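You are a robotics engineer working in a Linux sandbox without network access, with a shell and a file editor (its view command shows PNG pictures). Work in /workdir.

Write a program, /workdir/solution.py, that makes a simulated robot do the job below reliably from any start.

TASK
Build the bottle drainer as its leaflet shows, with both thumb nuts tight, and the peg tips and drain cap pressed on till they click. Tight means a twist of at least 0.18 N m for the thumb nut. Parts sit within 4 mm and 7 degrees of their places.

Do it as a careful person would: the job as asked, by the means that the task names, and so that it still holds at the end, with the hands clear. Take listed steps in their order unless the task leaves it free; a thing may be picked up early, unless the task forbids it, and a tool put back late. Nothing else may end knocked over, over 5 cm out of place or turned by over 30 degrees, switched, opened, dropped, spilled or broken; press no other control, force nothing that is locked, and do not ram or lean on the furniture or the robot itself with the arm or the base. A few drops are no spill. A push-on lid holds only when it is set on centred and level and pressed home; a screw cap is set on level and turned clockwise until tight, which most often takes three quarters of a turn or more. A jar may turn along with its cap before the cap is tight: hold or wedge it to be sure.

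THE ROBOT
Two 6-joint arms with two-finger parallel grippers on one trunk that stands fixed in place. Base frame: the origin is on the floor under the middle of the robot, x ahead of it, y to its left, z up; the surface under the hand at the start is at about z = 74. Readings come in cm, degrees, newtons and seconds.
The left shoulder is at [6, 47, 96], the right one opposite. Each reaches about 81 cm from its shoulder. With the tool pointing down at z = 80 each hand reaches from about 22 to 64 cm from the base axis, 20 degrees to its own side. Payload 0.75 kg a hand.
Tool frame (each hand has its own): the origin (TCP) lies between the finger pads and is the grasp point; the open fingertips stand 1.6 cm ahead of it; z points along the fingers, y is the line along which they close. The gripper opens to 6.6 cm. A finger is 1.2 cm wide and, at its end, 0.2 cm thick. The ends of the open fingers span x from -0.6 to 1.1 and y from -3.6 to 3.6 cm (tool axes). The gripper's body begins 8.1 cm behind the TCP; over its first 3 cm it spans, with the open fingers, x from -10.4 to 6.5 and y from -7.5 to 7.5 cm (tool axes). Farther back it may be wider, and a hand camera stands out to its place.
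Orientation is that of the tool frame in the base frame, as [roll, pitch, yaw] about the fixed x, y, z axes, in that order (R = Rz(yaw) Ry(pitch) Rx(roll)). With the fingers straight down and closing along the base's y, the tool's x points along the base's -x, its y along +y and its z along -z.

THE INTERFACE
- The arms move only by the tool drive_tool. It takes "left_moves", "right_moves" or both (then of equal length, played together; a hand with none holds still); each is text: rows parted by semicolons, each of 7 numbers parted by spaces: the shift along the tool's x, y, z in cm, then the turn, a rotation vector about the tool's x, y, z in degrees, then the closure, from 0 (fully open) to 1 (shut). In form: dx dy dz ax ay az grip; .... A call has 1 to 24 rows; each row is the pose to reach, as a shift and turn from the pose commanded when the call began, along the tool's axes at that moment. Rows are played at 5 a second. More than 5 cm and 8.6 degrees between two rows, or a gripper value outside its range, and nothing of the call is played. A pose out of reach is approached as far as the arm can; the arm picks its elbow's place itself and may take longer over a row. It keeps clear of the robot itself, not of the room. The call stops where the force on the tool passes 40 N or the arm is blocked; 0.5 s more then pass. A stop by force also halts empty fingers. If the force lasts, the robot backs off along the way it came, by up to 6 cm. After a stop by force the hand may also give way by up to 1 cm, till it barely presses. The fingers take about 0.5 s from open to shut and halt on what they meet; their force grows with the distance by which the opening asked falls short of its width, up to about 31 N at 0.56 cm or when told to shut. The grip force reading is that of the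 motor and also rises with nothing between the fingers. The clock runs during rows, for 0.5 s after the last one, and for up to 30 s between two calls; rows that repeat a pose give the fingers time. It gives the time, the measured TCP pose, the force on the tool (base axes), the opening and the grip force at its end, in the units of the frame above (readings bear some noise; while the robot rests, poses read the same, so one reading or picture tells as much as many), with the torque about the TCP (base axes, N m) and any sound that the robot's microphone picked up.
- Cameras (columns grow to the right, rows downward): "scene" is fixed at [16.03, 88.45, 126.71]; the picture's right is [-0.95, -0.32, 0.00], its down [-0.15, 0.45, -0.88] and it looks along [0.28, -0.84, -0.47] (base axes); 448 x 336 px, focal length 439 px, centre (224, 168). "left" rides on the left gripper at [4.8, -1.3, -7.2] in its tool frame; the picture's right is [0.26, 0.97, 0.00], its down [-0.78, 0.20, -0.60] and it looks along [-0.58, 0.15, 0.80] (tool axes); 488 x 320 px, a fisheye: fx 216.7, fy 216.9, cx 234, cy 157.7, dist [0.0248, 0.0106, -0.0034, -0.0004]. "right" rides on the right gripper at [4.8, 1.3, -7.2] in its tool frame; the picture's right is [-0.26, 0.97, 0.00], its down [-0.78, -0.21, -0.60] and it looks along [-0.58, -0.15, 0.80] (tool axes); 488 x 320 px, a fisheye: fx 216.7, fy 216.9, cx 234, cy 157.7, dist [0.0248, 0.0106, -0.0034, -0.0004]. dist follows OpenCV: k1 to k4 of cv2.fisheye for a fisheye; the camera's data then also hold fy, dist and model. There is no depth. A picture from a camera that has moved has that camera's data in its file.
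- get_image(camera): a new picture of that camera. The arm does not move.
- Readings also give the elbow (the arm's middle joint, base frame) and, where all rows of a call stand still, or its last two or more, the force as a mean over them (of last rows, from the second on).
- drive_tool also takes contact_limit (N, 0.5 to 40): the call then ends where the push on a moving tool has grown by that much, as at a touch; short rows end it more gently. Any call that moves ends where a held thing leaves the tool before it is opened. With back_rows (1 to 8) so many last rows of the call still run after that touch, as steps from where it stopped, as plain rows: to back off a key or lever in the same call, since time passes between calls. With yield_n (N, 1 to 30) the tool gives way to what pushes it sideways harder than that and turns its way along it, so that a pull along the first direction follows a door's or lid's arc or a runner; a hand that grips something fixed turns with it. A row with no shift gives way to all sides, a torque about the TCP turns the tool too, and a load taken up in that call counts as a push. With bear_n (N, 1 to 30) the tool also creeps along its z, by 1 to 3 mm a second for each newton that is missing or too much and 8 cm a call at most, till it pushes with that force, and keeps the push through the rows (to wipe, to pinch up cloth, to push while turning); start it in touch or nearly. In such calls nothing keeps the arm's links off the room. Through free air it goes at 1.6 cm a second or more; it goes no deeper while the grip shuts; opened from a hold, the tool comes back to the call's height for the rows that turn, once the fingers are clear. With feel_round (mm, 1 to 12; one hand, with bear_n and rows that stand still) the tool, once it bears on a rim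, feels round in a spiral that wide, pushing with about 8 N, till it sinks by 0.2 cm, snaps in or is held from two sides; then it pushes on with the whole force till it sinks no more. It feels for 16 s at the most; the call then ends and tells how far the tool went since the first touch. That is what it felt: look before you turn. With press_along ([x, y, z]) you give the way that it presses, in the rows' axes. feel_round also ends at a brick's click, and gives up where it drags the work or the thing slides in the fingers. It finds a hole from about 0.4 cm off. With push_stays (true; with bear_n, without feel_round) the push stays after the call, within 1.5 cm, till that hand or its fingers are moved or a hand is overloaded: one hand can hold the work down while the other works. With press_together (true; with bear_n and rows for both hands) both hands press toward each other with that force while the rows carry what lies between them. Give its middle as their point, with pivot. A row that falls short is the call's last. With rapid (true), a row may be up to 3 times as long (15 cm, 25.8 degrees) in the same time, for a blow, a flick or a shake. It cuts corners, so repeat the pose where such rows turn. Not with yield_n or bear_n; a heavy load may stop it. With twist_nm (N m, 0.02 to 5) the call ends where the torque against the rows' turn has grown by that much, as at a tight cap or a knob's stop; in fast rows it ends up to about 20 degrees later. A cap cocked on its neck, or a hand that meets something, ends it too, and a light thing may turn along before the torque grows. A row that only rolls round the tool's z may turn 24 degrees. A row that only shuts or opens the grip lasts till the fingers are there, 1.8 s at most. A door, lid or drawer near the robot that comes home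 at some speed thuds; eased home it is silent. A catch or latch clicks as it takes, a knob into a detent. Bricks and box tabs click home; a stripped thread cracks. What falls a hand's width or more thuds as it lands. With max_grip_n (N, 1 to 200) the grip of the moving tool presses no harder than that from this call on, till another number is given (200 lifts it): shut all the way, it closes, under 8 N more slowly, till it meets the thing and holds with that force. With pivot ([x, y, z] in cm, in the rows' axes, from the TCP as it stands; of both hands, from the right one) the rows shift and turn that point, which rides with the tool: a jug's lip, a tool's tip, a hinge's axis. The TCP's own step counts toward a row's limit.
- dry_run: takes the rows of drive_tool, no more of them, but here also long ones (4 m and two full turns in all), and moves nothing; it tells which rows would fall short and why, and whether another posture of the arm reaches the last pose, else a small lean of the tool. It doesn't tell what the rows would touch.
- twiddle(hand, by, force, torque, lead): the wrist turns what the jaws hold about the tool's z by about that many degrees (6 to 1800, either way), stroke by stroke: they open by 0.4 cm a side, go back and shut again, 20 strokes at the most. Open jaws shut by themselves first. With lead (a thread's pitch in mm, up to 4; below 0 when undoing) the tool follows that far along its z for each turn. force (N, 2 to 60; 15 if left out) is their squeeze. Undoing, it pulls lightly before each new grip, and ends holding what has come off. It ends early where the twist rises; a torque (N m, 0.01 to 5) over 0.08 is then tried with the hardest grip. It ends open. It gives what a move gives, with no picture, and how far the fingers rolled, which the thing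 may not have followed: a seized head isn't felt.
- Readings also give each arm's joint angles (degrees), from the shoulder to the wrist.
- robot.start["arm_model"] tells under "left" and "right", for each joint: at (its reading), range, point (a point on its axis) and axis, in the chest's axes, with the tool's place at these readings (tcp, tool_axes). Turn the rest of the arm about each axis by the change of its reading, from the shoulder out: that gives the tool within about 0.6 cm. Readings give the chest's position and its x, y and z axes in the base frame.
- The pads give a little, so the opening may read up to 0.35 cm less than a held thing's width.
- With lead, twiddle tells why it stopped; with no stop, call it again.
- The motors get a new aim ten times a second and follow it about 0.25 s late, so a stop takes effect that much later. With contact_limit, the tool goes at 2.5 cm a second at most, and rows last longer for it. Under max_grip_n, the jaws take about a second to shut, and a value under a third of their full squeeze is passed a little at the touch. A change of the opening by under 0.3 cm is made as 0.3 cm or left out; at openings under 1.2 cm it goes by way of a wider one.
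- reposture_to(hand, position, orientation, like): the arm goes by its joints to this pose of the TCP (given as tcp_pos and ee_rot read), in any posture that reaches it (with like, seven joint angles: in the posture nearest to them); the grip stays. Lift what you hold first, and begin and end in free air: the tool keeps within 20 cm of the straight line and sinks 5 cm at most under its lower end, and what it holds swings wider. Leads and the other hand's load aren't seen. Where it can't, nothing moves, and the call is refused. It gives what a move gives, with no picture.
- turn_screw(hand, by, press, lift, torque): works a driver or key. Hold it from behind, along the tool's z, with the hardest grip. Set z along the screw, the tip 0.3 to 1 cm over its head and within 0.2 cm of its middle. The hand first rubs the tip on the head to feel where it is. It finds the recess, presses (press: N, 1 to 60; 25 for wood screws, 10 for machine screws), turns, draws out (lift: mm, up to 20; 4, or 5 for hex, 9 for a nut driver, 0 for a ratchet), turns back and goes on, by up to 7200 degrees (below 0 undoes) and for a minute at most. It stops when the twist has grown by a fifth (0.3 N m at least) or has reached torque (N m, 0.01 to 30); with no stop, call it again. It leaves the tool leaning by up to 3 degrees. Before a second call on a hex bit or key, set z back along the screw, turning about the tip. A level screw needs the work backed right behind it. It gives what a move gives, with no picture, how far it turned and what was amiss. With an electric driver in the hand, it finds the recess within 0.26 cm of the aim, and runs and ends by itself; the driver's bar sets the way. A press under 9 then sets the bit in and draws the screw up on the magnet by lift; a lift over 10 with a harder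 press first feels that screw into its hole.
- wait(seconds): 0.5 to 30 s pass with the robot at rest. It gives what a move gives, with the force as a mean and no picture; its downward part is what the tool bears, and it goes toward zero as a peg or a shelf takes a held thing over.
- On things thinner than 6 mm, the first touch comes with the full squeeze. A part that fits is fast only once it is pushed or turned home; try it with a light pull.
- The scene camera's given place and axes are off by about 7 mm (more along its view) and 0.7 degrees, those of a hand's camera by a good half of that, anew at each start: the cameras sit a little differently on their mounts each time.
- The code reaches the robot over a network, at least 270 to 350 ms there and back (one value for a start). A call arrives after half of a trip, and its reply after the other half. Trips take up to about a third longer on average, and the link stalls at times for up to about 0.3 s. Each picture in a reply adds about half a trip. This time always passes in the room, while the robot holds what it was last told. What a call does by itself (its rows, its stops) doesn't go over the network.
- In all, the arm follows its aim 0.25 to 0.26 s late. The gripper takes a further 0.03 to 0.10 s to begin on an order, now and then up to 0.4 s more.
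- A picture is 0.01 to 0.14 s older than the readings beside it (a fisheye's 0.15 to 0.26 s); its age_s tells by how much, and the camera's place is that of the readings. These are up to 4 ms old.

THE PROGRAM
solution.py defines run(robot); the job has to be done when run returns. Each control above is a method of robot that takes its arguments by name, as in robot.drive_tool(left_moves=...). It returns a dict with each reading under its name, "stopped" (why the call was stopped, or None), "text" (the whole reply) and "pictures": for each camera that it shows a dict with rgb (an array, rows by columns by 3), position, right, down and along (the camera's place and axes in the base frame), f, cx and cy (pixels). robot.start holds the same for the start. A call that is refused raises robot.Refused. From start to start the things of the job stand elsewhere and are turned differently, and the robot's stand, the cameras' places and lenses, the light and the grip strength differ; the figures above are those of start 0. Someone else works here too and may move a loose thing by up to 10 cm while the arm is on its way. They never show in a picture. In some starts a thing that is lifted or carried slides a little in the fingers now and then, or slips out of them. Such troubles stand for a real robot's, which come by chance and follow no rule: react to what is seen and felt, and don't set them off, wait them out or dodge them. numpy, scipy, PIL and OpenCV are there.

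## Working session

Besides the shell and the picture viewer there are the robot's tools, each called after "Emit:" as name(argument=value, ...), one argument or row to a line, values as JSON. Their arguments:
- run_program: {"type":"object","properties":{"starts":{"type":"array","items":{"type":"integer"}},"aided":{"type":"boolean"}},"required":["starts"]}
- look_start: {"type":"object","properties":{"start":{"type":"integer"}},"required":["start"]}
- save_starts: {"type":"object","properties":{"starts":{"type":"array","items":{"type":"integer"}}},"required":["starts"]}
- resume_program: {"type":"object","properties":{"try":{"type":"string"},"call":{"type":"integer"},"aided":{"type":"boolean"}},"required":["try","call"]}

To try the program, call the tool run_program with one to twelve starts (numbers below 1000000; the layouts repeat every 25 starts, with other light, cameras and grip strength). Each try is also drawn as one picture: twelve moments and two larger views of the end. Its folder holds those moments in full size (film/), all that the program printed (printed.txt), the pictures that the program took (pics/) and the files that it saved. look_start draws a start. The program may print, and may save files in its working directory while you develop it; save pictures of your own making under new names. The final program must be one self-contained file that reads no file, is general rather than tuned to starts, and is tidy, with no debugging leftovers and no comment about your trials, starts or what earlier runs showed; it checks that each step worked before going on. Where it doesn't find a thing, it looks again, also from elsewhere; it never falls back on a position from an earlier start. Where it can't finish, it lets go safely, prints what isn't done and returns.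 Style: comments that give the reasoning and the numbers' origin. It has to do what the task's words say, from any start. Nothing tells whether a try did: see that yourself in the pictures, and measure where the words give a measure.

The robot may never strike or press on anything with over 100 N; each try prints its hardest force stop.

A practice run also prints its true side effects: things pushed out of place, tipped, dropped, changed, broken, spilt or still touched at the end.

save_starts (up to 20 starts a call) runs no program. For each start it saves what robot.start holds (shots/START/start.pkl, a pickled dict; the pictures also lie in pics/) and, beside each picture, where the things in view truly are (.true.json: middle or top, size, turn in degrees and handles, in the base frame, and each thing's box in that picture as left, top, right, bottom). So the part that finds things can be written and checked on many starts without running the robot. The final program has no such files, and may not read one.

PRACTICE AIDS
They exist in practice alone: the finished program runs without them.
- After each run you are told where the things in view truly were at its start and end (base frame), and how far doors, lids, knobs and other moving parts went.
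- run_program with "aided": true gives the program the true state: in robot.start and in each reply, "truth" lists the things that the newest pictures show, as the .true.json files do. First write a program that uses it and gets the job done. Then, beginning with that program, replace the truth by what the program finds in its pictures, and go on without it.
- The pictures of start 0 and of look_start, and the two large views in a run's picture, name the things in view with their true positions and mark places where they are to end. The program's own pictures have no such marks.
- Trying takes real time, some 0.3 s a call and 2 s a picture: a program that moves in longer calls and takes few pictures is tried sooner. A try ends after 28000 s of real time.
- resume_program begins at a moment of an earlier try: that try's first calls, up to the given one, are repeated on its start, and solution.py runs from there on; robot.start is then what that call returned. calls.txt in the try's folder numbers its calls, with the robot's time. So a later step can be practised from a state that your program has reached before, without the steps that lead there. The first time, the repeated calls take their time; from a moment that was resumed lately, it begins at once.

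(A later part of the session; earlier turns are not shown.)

View /workdir/v/a.png

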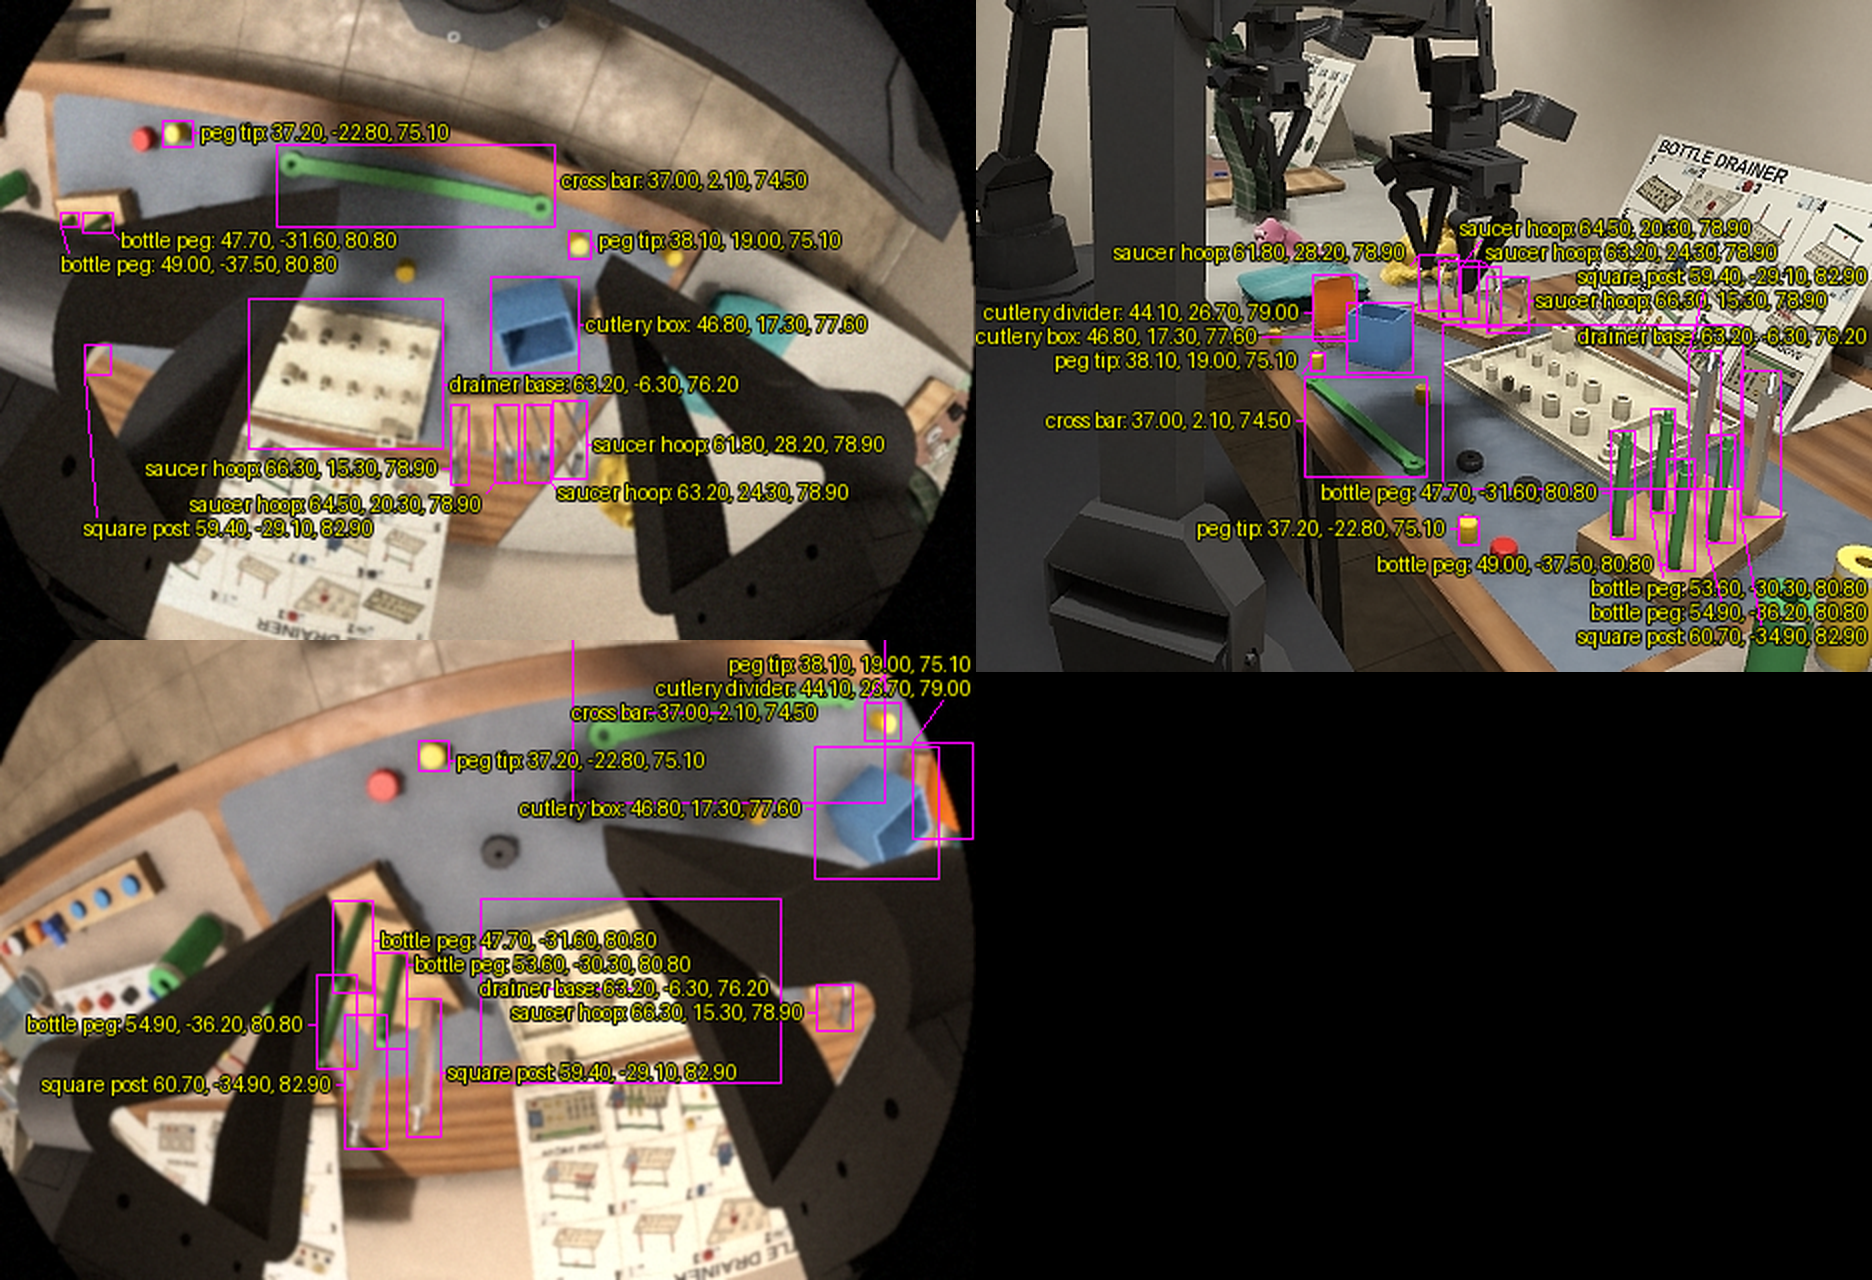

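View /workdir/v/m2.png

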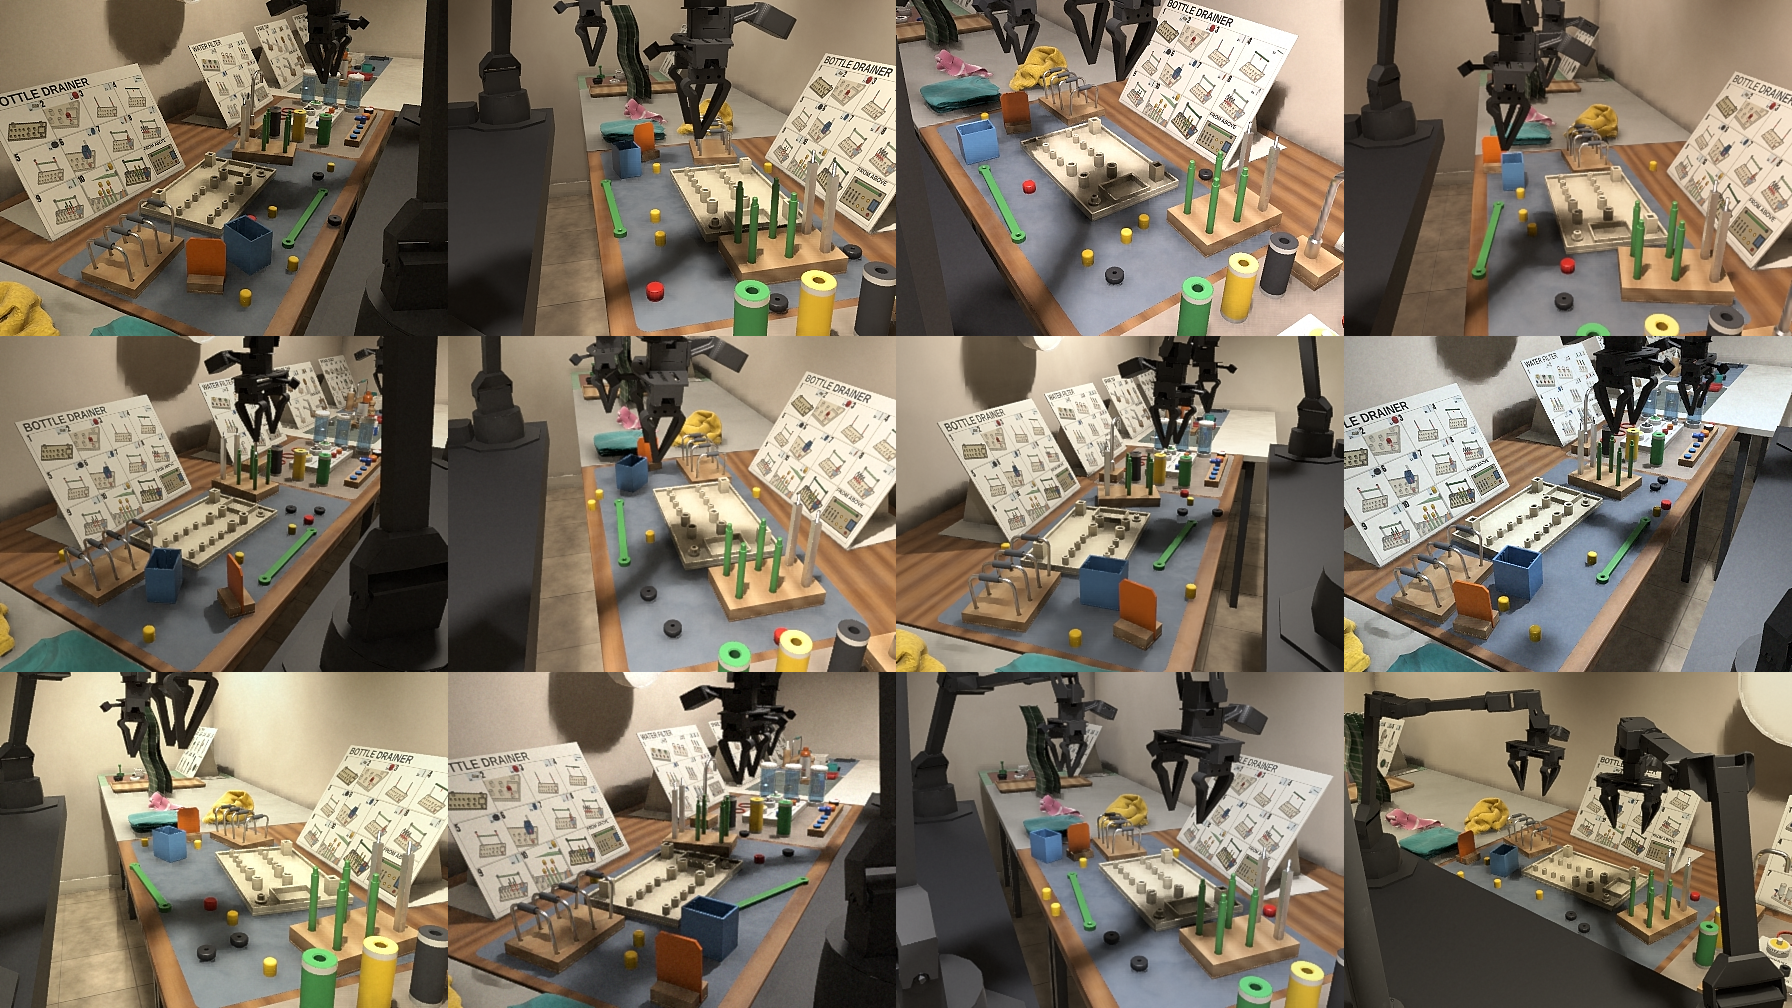

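```bash
cd /workdir && cat > solution.py <<'E'
import numpy as np, pickle, os, sys, time
from scipy.spatial.transform import Rotation as Rot
LOG=[]
class Arm:
    def __init__(s,robot,side):
        s.r=robot; s.side=side; s.take(robot.start); s.cp=s.p.copy(); s.cR=s.R.copy(); s.g=0
    def take(s,o):
        s.o=o; s.p=np.array(o[s.side+'_tcp_pos']); s.R=Rot.from_euler('xyz',o[s.side+'_ee_rot'],degrees=True).as_matrix()
    def move(s,p,R,g=None,**kw):
        if g is not None: s.g=g
        d=s.cR.T@(np.array(p)-s.cp); w=np.degrees(Rot.from_matrix(s.cR.T@R).as_rotvec())
        n=int(max(1,np.ceil(np.linalg.norm(d)/4),np.ceil(np.linalg.norm(w)/8)))
        rows='; '.join(' '.join('%.3f'%x for x in [*(d*k/n),*(w*k/n),s.g]) for k in range(1,n+1))
        t=time.time()
        o=s.r.drive_tool(**{s.side+'_moves':rows},**kw); s.take(o); s.cp=np.array(p,float); s.cR=R
        print('cmd',p,'real %.2f'%(time.time()-t), list(o['pictures'])); print(o['text']); return o
    def pic(s,cam=None):
        t=time.time()
        o=s.r.get_image(camera=cam or s.side); LOG.append((s.o,o)); print('pic real %.2f'%(time.time()-t),o['text'],list(o)); return o
def ori(tilt,az=0,roll=0):
    return (Rot.from_euler('z',az,degrees=True)*Rot.from_euler('y',180-tilt,degrees=True)*Rot.from_euler('z',roll,degrees=True)).as_matrix()
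def run(robot):
    print(os.getcwd(), sys.version, os.cpu_count())
    print(robot.start.get('truth'))
    L=Arm(robot,'left')
    for p,t in [((58,18,100),30),((64,18,98),45),((64,8,98),45),((64,2,98),45),((58,18,90),45),((58,8,90),45),((58,0,90),45),((58,0,90),60),((50,8,95),0),((48,16,86),0)]:
        L.move(p,ori(t)); L.pic()
    L.move((48,16,86),ori(0),1); L.pic()
    pickle.dump(LOG,open('log.pkl','wb'))
E
```

```text
(no output)
```

Emit:
run_program(
  starts=[0],
  aided=true,
)

```text
start 0: the program ran to its end; ended at 23 s after 22 calls; force stops 0; side effects: none; picture: runs/004_start0/film.png
truly, at the start (base frame, cm): drainer base middle [49.4, 7.3, 76.2], turned 95.0 degrees; saucer hoop middle [56.4, 44.9, 78.9], turned 0.0 degrees; bottle peg middle [46.4, -16.2, 80.8], turned -90.0 degrees; saucer hoop middle [56.4, 40.7, 78.9], turned 0.0 degrees; bottle peg middle [46.3, -22.2, 80.8], turned -90.0 degrees; saucer hoop middle [56.4, 36.5, 78.9], turned 0.0 degrees; bottle peg middle [52.4, -16.2, 80.8], turned -90.0 degrees; saucer hoop middle [56.5, 31.2, 78.9], turned 0.0 degrees; bottle peg middle [52.3, -22.2, 80.8], turned -90.0 degrees; square post middle [58.4, -16.3, 82.9], turned -90.0 degrees; square post middle [58.3, -22.3, 82.9], turned -90.0 degrees; cross bar middle [26.3, -0.7, 74.5], turned 105.0 degrees; cutlery box middle [35.3, 33.7, 77.6], turned 103.0 degrees; cutlery divider middle [34.7, 43.2, 79.0], turned -104.0 degrees; peg tip middle [31.9, 26.1, 75.1], turned 131.0 degrees; peg tip middle [35.4, 13.7, 75.1], turned 157.0 degrees
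truly, at the end (base frame, cm): drainer base middle [49.4, 7.3, 76.2], turned 95.0 degrees; saucer hoop middle [56.4, 44.9, 78.9], turned 0.0 degrees; bottle peg middle [46.4, -16.2, 80.8], turned -90.0 degrees; saucer hoop middle [56.4, 40.7, 78.9], turned 0.0 degrees; bottle peg middle [46.3, -22.2, 80.8], turned -90.0 degrees; saucer hoop middle [56.4, 36.5, 78.9], turned 0.0 degrees; bottle peg middle [52.4, -16.2, 80.8], turned -90.0 degrees; saucer hoop middle [56.5, 31.2, 78.9], turned 0.0 degrees; bottle peg middle [52.3, -22.2, 80.8], turned -90.0 degrees; square post middle [58.4, -16.3, 82.9], turned -90.0 degrees; square post middle [58.3, -22.3, 82.9], turned -90.0 degrees; cross bar middle [26.3, -0.7, 74.5], turned 105.0 degrees; cutlery box middle [35.3, 33.7, 77.6], turned 103.0 degrees; cutlery divider middle [34.7, 43.2, 79.0], turned -104.0 degrees; peg tip middle [31.9, 26.1, 75.1], turned 131.0 degrees; peg tip middle [35.4, 13.7, 75.1], turned 157.0 degrees
 0.3, 179.8]
left_wrist_force: [-19.9, 14.0, -6.0]
left_wrist_torque: [-0.12, -0.35, 0.03]
left_width: 6.61
left_finger_force: 0.1
left_joint angles: [36.7, 41.7, 0.0, 47.0, 0.0, 90.9, 36.4]
left_elbow: [25.58, 32.38, 114.4]
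right_tcp_pos: [34.19, -9.2, 101.25]
right_ee_rot: [-179.4, -0.7, 180.0]
right_wrist_force: [0.7, 1.3, 0.6]
right_wrist_torque: [-0.07, 0.02, -0.03]
right_width: 6.61
right_finger_force: 0.0
right_joint angles: [53.2, 23.6, 0.0, 66.2, 0.2, 91.1, 53.2]
right_elbow: [16.5, -33.01, 121.09]
left joints allow a turn about the tool's z of: [210.0, -130.0]
chest position: [0.02, 0.01, 96.0]
chest axes: [[1.0, 0.0, 0.0], [0.0, 1.0, 0.0], [0.0, 0.0, 1.0]]
pic real 1.99 taken ['stopped', 'text', 'taken', 'truth', 'pictures']
cmd (48, 16, 86) real 1.85 []
t: 20.3
left_tcp_pos: [47.6, 22.24, 84.61]
left_ee_rot: [179.4, -1.6, 179.8]
left_wrist_force: [15.1, -9.3, -3.2]
left_wrist_torque: [0.21, 0.24, -0.02]
left_width: 6.61
left_finger_force: 0.0
left_joint angles: [30.6, 34.4, 0.0, 80.9, 0.3, 66.4, 30.2]
left_elbow: [24.81, 35.9, 117.4]
right_tcp_pos: [34.19, -9.21, 101.25]
right_ee_rot: [-179.4, -0.7, 180.0]
right_wrist_force: [-0.3, 1.7, 0.2]
right_wrist_torque: [-0.05, 0.01, -0.02]
right_width: 6.61
right_finger_force: 0.0
right_joint angles: [53.2, 23.6, 0.0, 66.2, 0.2, 91.1, 53.2]
right_elbow: [16.5, -33.01, 121.09]
left joints allow a turn about the tool's z of: [200.0, -140.0]
chest position: [0.02, 0.01, 96.0]
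chest axes: [[1.0, 0.0, 0.0], [0.0, 1.0, 0.0], [0.0, 0.0, 1.0]]
pic real 1.30 taken ['stopped', 'text', 'taken', 'truth', 'pictures']
cmd (48, 16, 86) real 2.04 []
t: 22.2
left_tcp_pos: [47.58, 22.38, 84.61]
left_ee_rot: [179.3, -1.4, 179.7]
left_wrist_force: [12.6, -6.5, -3.5]
left_mean force: [14.05, -7.97, -3.1]
left_wrist_torque: [0.1, 0.33, 0.05]
left_width: 0.0
left_finger_force: 23.1
left_joint angles: [30.6, 34.2, 0.0, 81.3, 0.1, 66.1, 30.2]
left_elbow: [24.71, 35.88, 117.51]
right_tcp_pos: [34.2, -9.21, 101.25]
right_ee_rot: [-179.4, -0.7, 180.0]
right_wrist_force: [0.0, 0.5, -0.5]
right_mean force: [0.59, 1.02, 0.55]
right_wrist_torque: [-0.09, -0.01, -0.03]
right_width: 6.61
right_finger_force: 0.0
right_joint angles: [53.2, 23.6, 0.0, 66.2, 0.2, 91.1, 53.2]
right_elbow: [16.5, -33.01, 121.09]
left joints allow a turn about the tool's z of: [200.0, -140.0]
chest position: [0.02, 0.01, 96.0]
chest axes: [[1.0, 0.0, 0.0], [0.0, 1.0, 0.0], [0.0, 0.0, 1.0]]
pic real 1.50 taken ['stopped', 'text', 'taken', 'truth', 'pictures']
```

```bash
cd /workdir && ls -R runs/004_start0 | head -60; grep -v -E "right_|chest|elbow" runs/004_start0/printed.txt | cut -c1-400; cat runs/004_start0/calls.txt | cut -c1-200
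```

```text
runs/004_start0:
calls.txt
film
film.png
log.pkl
pics
printed.txt
solution.py

runs/004_start0/film:
00_0s.png
01_0s.png
02_6s.png
03_6s.png
04_6s.png
05_12s.png
06_12s.png
07_18s.png
08_18s.png
09_18s.png
10_23s.png
11_23s.png

runs/004_start0/pics:
000_left.json
000_left.png
000_right.json
000_right.png
000_scene.json
000_scene.png
002_left.json
002_left.png
004_left.json
004_left.png
007_left.json
007_left.png
009_left.json
009_left.png
011_left.json
011_left.png
014_left.json
014_left.png
016_left.json
016_left.png
018_left.json
018_left.png
021_left.json
021_left.png
023_left.json
023_left.png
025_left.json
025_left.png
/workdir/runs/004_start0 3.13.15 (main, Aug  5 2026, 12:25:43) [GCC 15.3.0] 2
[{'name': 'drainer base', 'centre': [49.4, 7.3, 76.2], 'size': [32.0, 20.0, 4.4], 'yaw': 95.0, 'tilt': 0, 'foot_top_z': [74.0, 78.4]}, {'name': 'saucer hoop', 'centre': [56.4, 44.9, 78.9], 'size': [8.3, 1.2, 9.1], 'yaw': 0.0, 'tilt': 9, 'foot_top_z': [74.3, 83.5]}, {'name': 'bottle peg', 'centre': [46.4, -16.2, 80.8], 'size': [1.2, 1.2, 12.9], 'yaw': -90.0, 'tilt': 0, 'foot_top_z': [74.4, 87.3]}, 
cmd (58, 18, 100) real 2.26 []
t: 2.0
left_tcp_pos: [57.54, 17.95, 100.06]
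left_ee_rot: [-179.8, 29.2, 180.0]
left_wrist_force: [-15.2, 10.4, -3.1]
left_wrist_torque: [0.13, 0.36, 0.13]
left_width: 6.61
left_finger_force: 0.1
left_joint angles: [34.7, 31.8, 0.0, 59.9, -17.7, 64.7, 38.9]
left joints allow a turn about the tool's z of: [210.0, -130.0]
pic real 1.40 taken ['stopped', 'text', 'taken', 'truth', 'pictures']
cmd (64, 18, 98) real 1.55 []
t: 3.6
left_tcp_pos: [63.61, 17.95, 98.55]
left_ee_rot: [-179.5, 44.5, -179.6]
left_wrist_force: [-5.7, 3.3, 1.1]
left_wrist_torque: [0.08, 0.3, 0.13]
left_width: 6.61
left_finger_force: 0.1
left_joint angles: [33.6, 36.4, 0.0, 60.9, -31.2, 47.8, 47.7]
left joints allow a turn about the tool's z of: [220.0, -120.0]
pic real 1.39 taken ['stopped', 'text', 'taken', 'truth', 'pictures']
cmd (64, 8, 98) real 1.92 []
t: 5.7
left_tcp_pos: [64.1, 8.65, 98.38]
left_ee_rot: [-179.7, 45.2, -179.7]
left_wrist_force: [-7.4, 6.8, 1.0]
left_wrist_torque: [-0.08, -0.27, -0.11]
left_width: 6.61
left_finger_force: 0.1
left_joint angles: [41.1, 61.3, 0.0, 14.6, -29.7, 69.7, 43.0]
left hand out of reach, approached as far as the arm can: row 3 (row 3: the arm is stretched; short by 0.6 cm and 0.0 degrees)
left joints allow a turn about the tool's z of: [220.0, -130.0]
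pic real 1.56 taken ['stopped', 'text', 'taken', 'truth', 'pictures']
cmd (64, 2, 98) real 1.30 []
t: 7.2
left_tcp_pos: [64.04, 8.6, 98.51]
left_ee_rot: [-179.4, 45.3, -179.5]
left_wrist_force: [-5.5, 5.7, 1.6]
left_wrist_torque: [-0.14, -0.29, -0.14]
left_width: 6.61
left_finger_force: 0.0
left_joint angles: [41.2, 61.6, 0.0, 13.9, -29.7, 70.0, 43.0]
left hand out of reach, approached as far as the arm can: row 1 (row 1: the arm is stretched; short by 2.8 cm and 0.0 degrees)
left joints allow a turn about the tool's z of: [220.0, -130.0]
pic real 1.40 taken ['stopped', 'text', 'taken', 'truth', 'pictures']
cmd (58, 18, 90) real 2.44 []
t: 9.8
left_tcp_pos: [57.87, 23.9, 88.34]
left_ee_rot: [179.1, 43.4, 179.6]
left_wrist_force: [12.8, -8.6, -5.6]
left_wrist_torque: [0.18, 0.17, 0.27]
left_width: 6.61
left_finger_force: 0.1
left_joint angles: [31.4, 28.8, 0.0, 94.6, -52.0, 27.8, 72.3]
left joints allow a turn about the tool's z of: [250.0, -100.0]
pic real 1.29 taken ['stopped', 'text', 'taken', 'truth', 'pictures']
cmd (58, 8, 90) real 1.76 []
t: 11.7
left_tcp_pos: [57.66, 14.48, 90.14]
left_ee_rot: [-179.7, 45.0, -179.8]
left_wrist_force: [-12.1, 10.9, 1.3]
left_wrist_torque: [-0.17, -0.14, -0.24]
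left_width: 6.61
left_finger_force: 0.0
left_joint angles: [40.8, 35.8, 0.0, 79.0, -47.8, 38.4, 72.4]
left joints allow a turn about the tool's z of: [240.0, -100.0]
pic real 1.96 taken ['stopped', 'text', 'taken', 'truth', 'pictures']
cmd (58, 0, 90) real 1.31 []
t: 13.3
left_tcp_pos: [57.79, 6.52, 90.19]
left_ee_rot: [-179.9, 45.1, 180.0]
left_wrist_force: [-12.3, 14.5, -0.3]
left_wrist_torque: [-0.12, -0.16, -0.16]
left_width: 6.61
left_finger_force: 0.0
left_joint angles: [47.1, 47.8, 0.0, 56.6, -42.5, 50.0, 67.6]
left joints allow a turn about the tool's z of: [240.0, -100.0]
pic real 1.57 taken ['stopped', 'text', 'taken', 'truth', 'pictures']
cmd (58, 0, 90) real 1.53 []
t: 15.2
left_tcp_pos: [57.83, 6.52, 88.82]
left_ee_rot: [178.9, 59.2, 179.4]
left_wrist_force: [9.1, -10.6, -1.5]
left_wrist_torque: [0.15, 0.02, 0.39]
left_width: 6.61
left_finger_force: 0.1
left_joint angles: [49.5, 47.8, 0.0, 67.2, -70.6, 44.3, 94.7]
left joints allow a turn about the tool's z of: [270.0, -80.0]
pic real 1.47 taken ['stopped', 'text', 'taken', 'truth', 'pictures']
cmd (50, 8, 95) real 3.09 []
t: 18.2
left_tcp_pos: [49.7, 14.38, 95.15]
left_ee_rot: [-179.7, 0.3, 179.8]
left_wrist_force: [-19.9, 14.0, -6.0]
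left_wrist_torque: [-0.12, -0.35, 0.03]
left_width: 6.61
left_finger_force: 0.1
left_joint angles: [36.7, 41.7, 0.0, 47.0, 0.0, 90.9, 36.4]
left joints allow a turn about the tool's z of: [210.0, -130.0]
pic real 1.99 taken ['stopped', 'text', 'taken', 'truth', 'pictures']
cmd (48, 16, 86) real 1.85 []
t: 20.3
left_tcp_pos: [47.6, 22.24, 84.61]
left_ee_rot: [179.4, -1.6, 179.8]
left_wrist_force: [15.1, -9.3, -3.2]
left_wrist_torque: [0.21, 0.24, -0.02]
left_width: 6.61
left_finger_force: 0.0
left_joint angles: [30.6, 34.4, 0.0, 80.9, 0.3, 66.4, 30.2]
left joints allow a turn about the tool's z of: [200.0, -140.0]
pic real 1.30 taken ['stopped', 'text', 'taken', 'truth', 'pictures']
cmd (48, 16, 86) real 2.04 []
t: 22.2
left_tcp_pos: [47.58, 22.38, 84.61]
left_ee_rot: [179.3, -1.4, 179.7]
left_wrist_force: [12.6, -6.5, -3.5]
left_mean force: [14.05, -7.97, -3.1]
left_wrist_torque: [0.1, 0.33, 0.05]
left_width: 0.0
left_finger_force: 23.1
left_joint angles: [30.6, 34.2, 0.0, 81.3, 0.1, 66.1, 30.2]
left joints allow a turn about the tool's z of: [200.0, -140.0]
pic real 1.50 taken ['stopped', 'text', 'taken', 'truth', 'pictures']
1 2.0 s drive_tool
2 2.3 s get_image
3 3.6 s drive_tool
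4 4.0 s get_image
5 5.7 s drive_tool
6 6.0 s get_image
7 7.2 s drive_tool
8 7.5 s get_image
9 9.8 s drive_tool
10 10.1 s get_image
11 11.7 s drive_tool
12 12.0 s get_image
13 13.3 s drive_tool
14 13.7 s get_image
15 15.2 s drive_tool
16 15.5 s get_image
17 18.2 s drive_tool
18 18.5 s get_image
19 20.3 s drive_tool
20 20.6 s get_image
21 22.2 s drive_tool
22 22.5 s get_image
```

View /workdir/runs/004_start0/film.png

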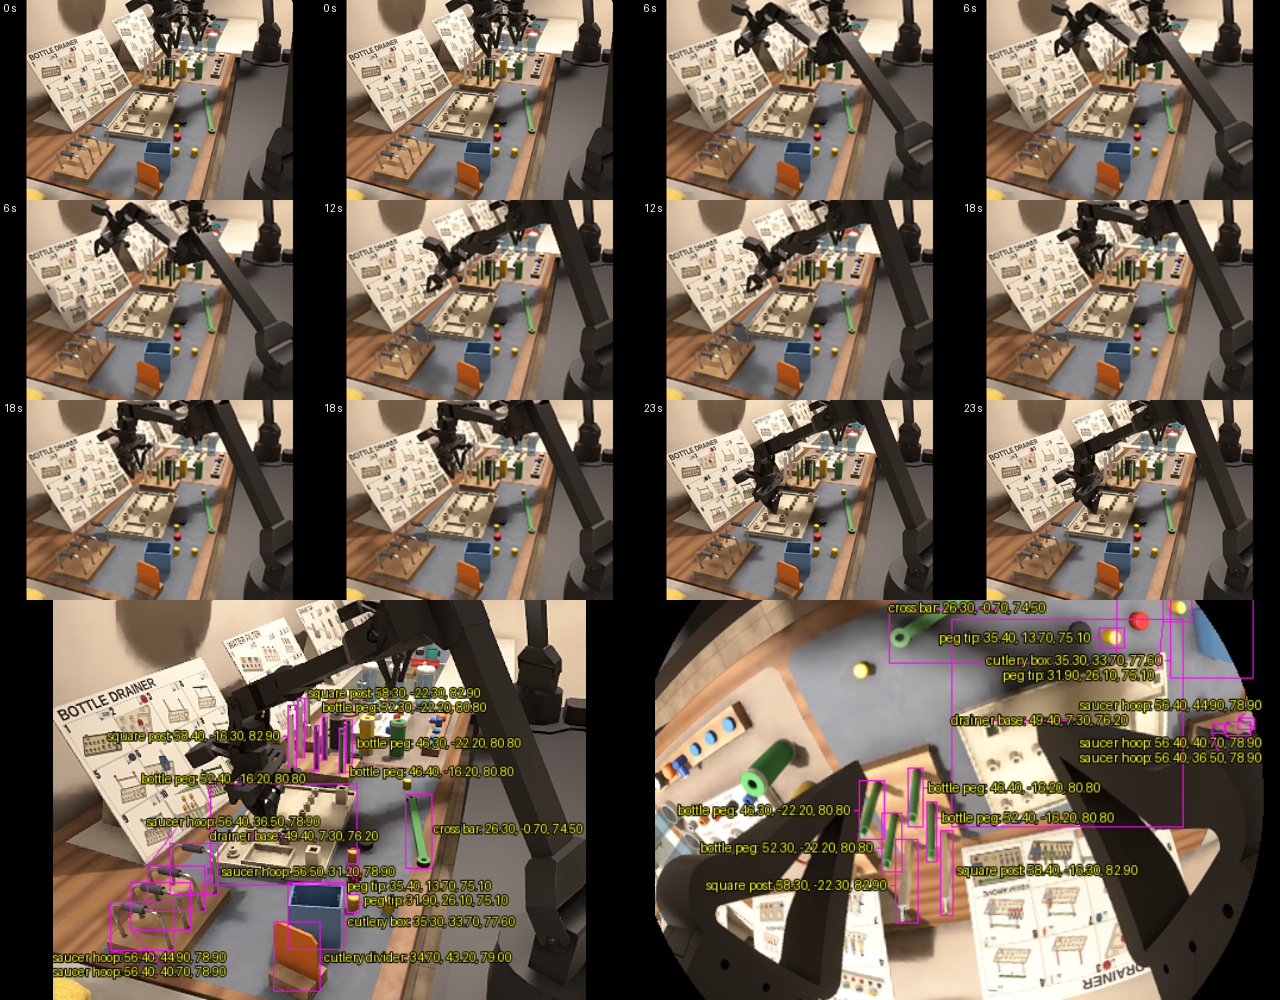

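```bash
cd /workdir && cat > mont.py <<'E'
import sys
from PIL import Image, ImageDraw
# usage: mont.py out cols scale rot files...
out,cols,sc,rot=sys.argv[1],int(sys.argv[2]),float(sys.argv[3]),int(sys.argv[4]); fs=sys.argv[5:]
ims=[Image.open(f).convert('RGB').rotate(rot) for f in fs]
w,h=int(max(i.width for i in ims)*sc),int(max(i.height for i in ims)*sc)
W=Image.new('RGB',(w*cols,h*((len(ims)+cols-1)//cols)))
for i,im in enumerate(ims):
    im=im.resize((int(im.width*sc),int(im.height*sc)),Image.BICUBIC); d=ImageDraw.Draw(im); d.rectangle((0,0,110,12),fill='black'); d.text((1,0),'/'.join(fs[i].split('/')[-1:]),fill='white')
    W.paste(im,(w*(i%cols),h*(i//cols)))
W.save(out)
E
P=runs/004_start0/pics; python3 mont.py v/a.png 2 2 180 $P/004_left.png $P/007_left.png $P/014_left.png $P/016_left.png;  python3 mont.py v/b.png 2 2 0 $P/002_left.png $P/021_left.png $P/023_left.png $P/025_left.png
```

```text
(no output)
```

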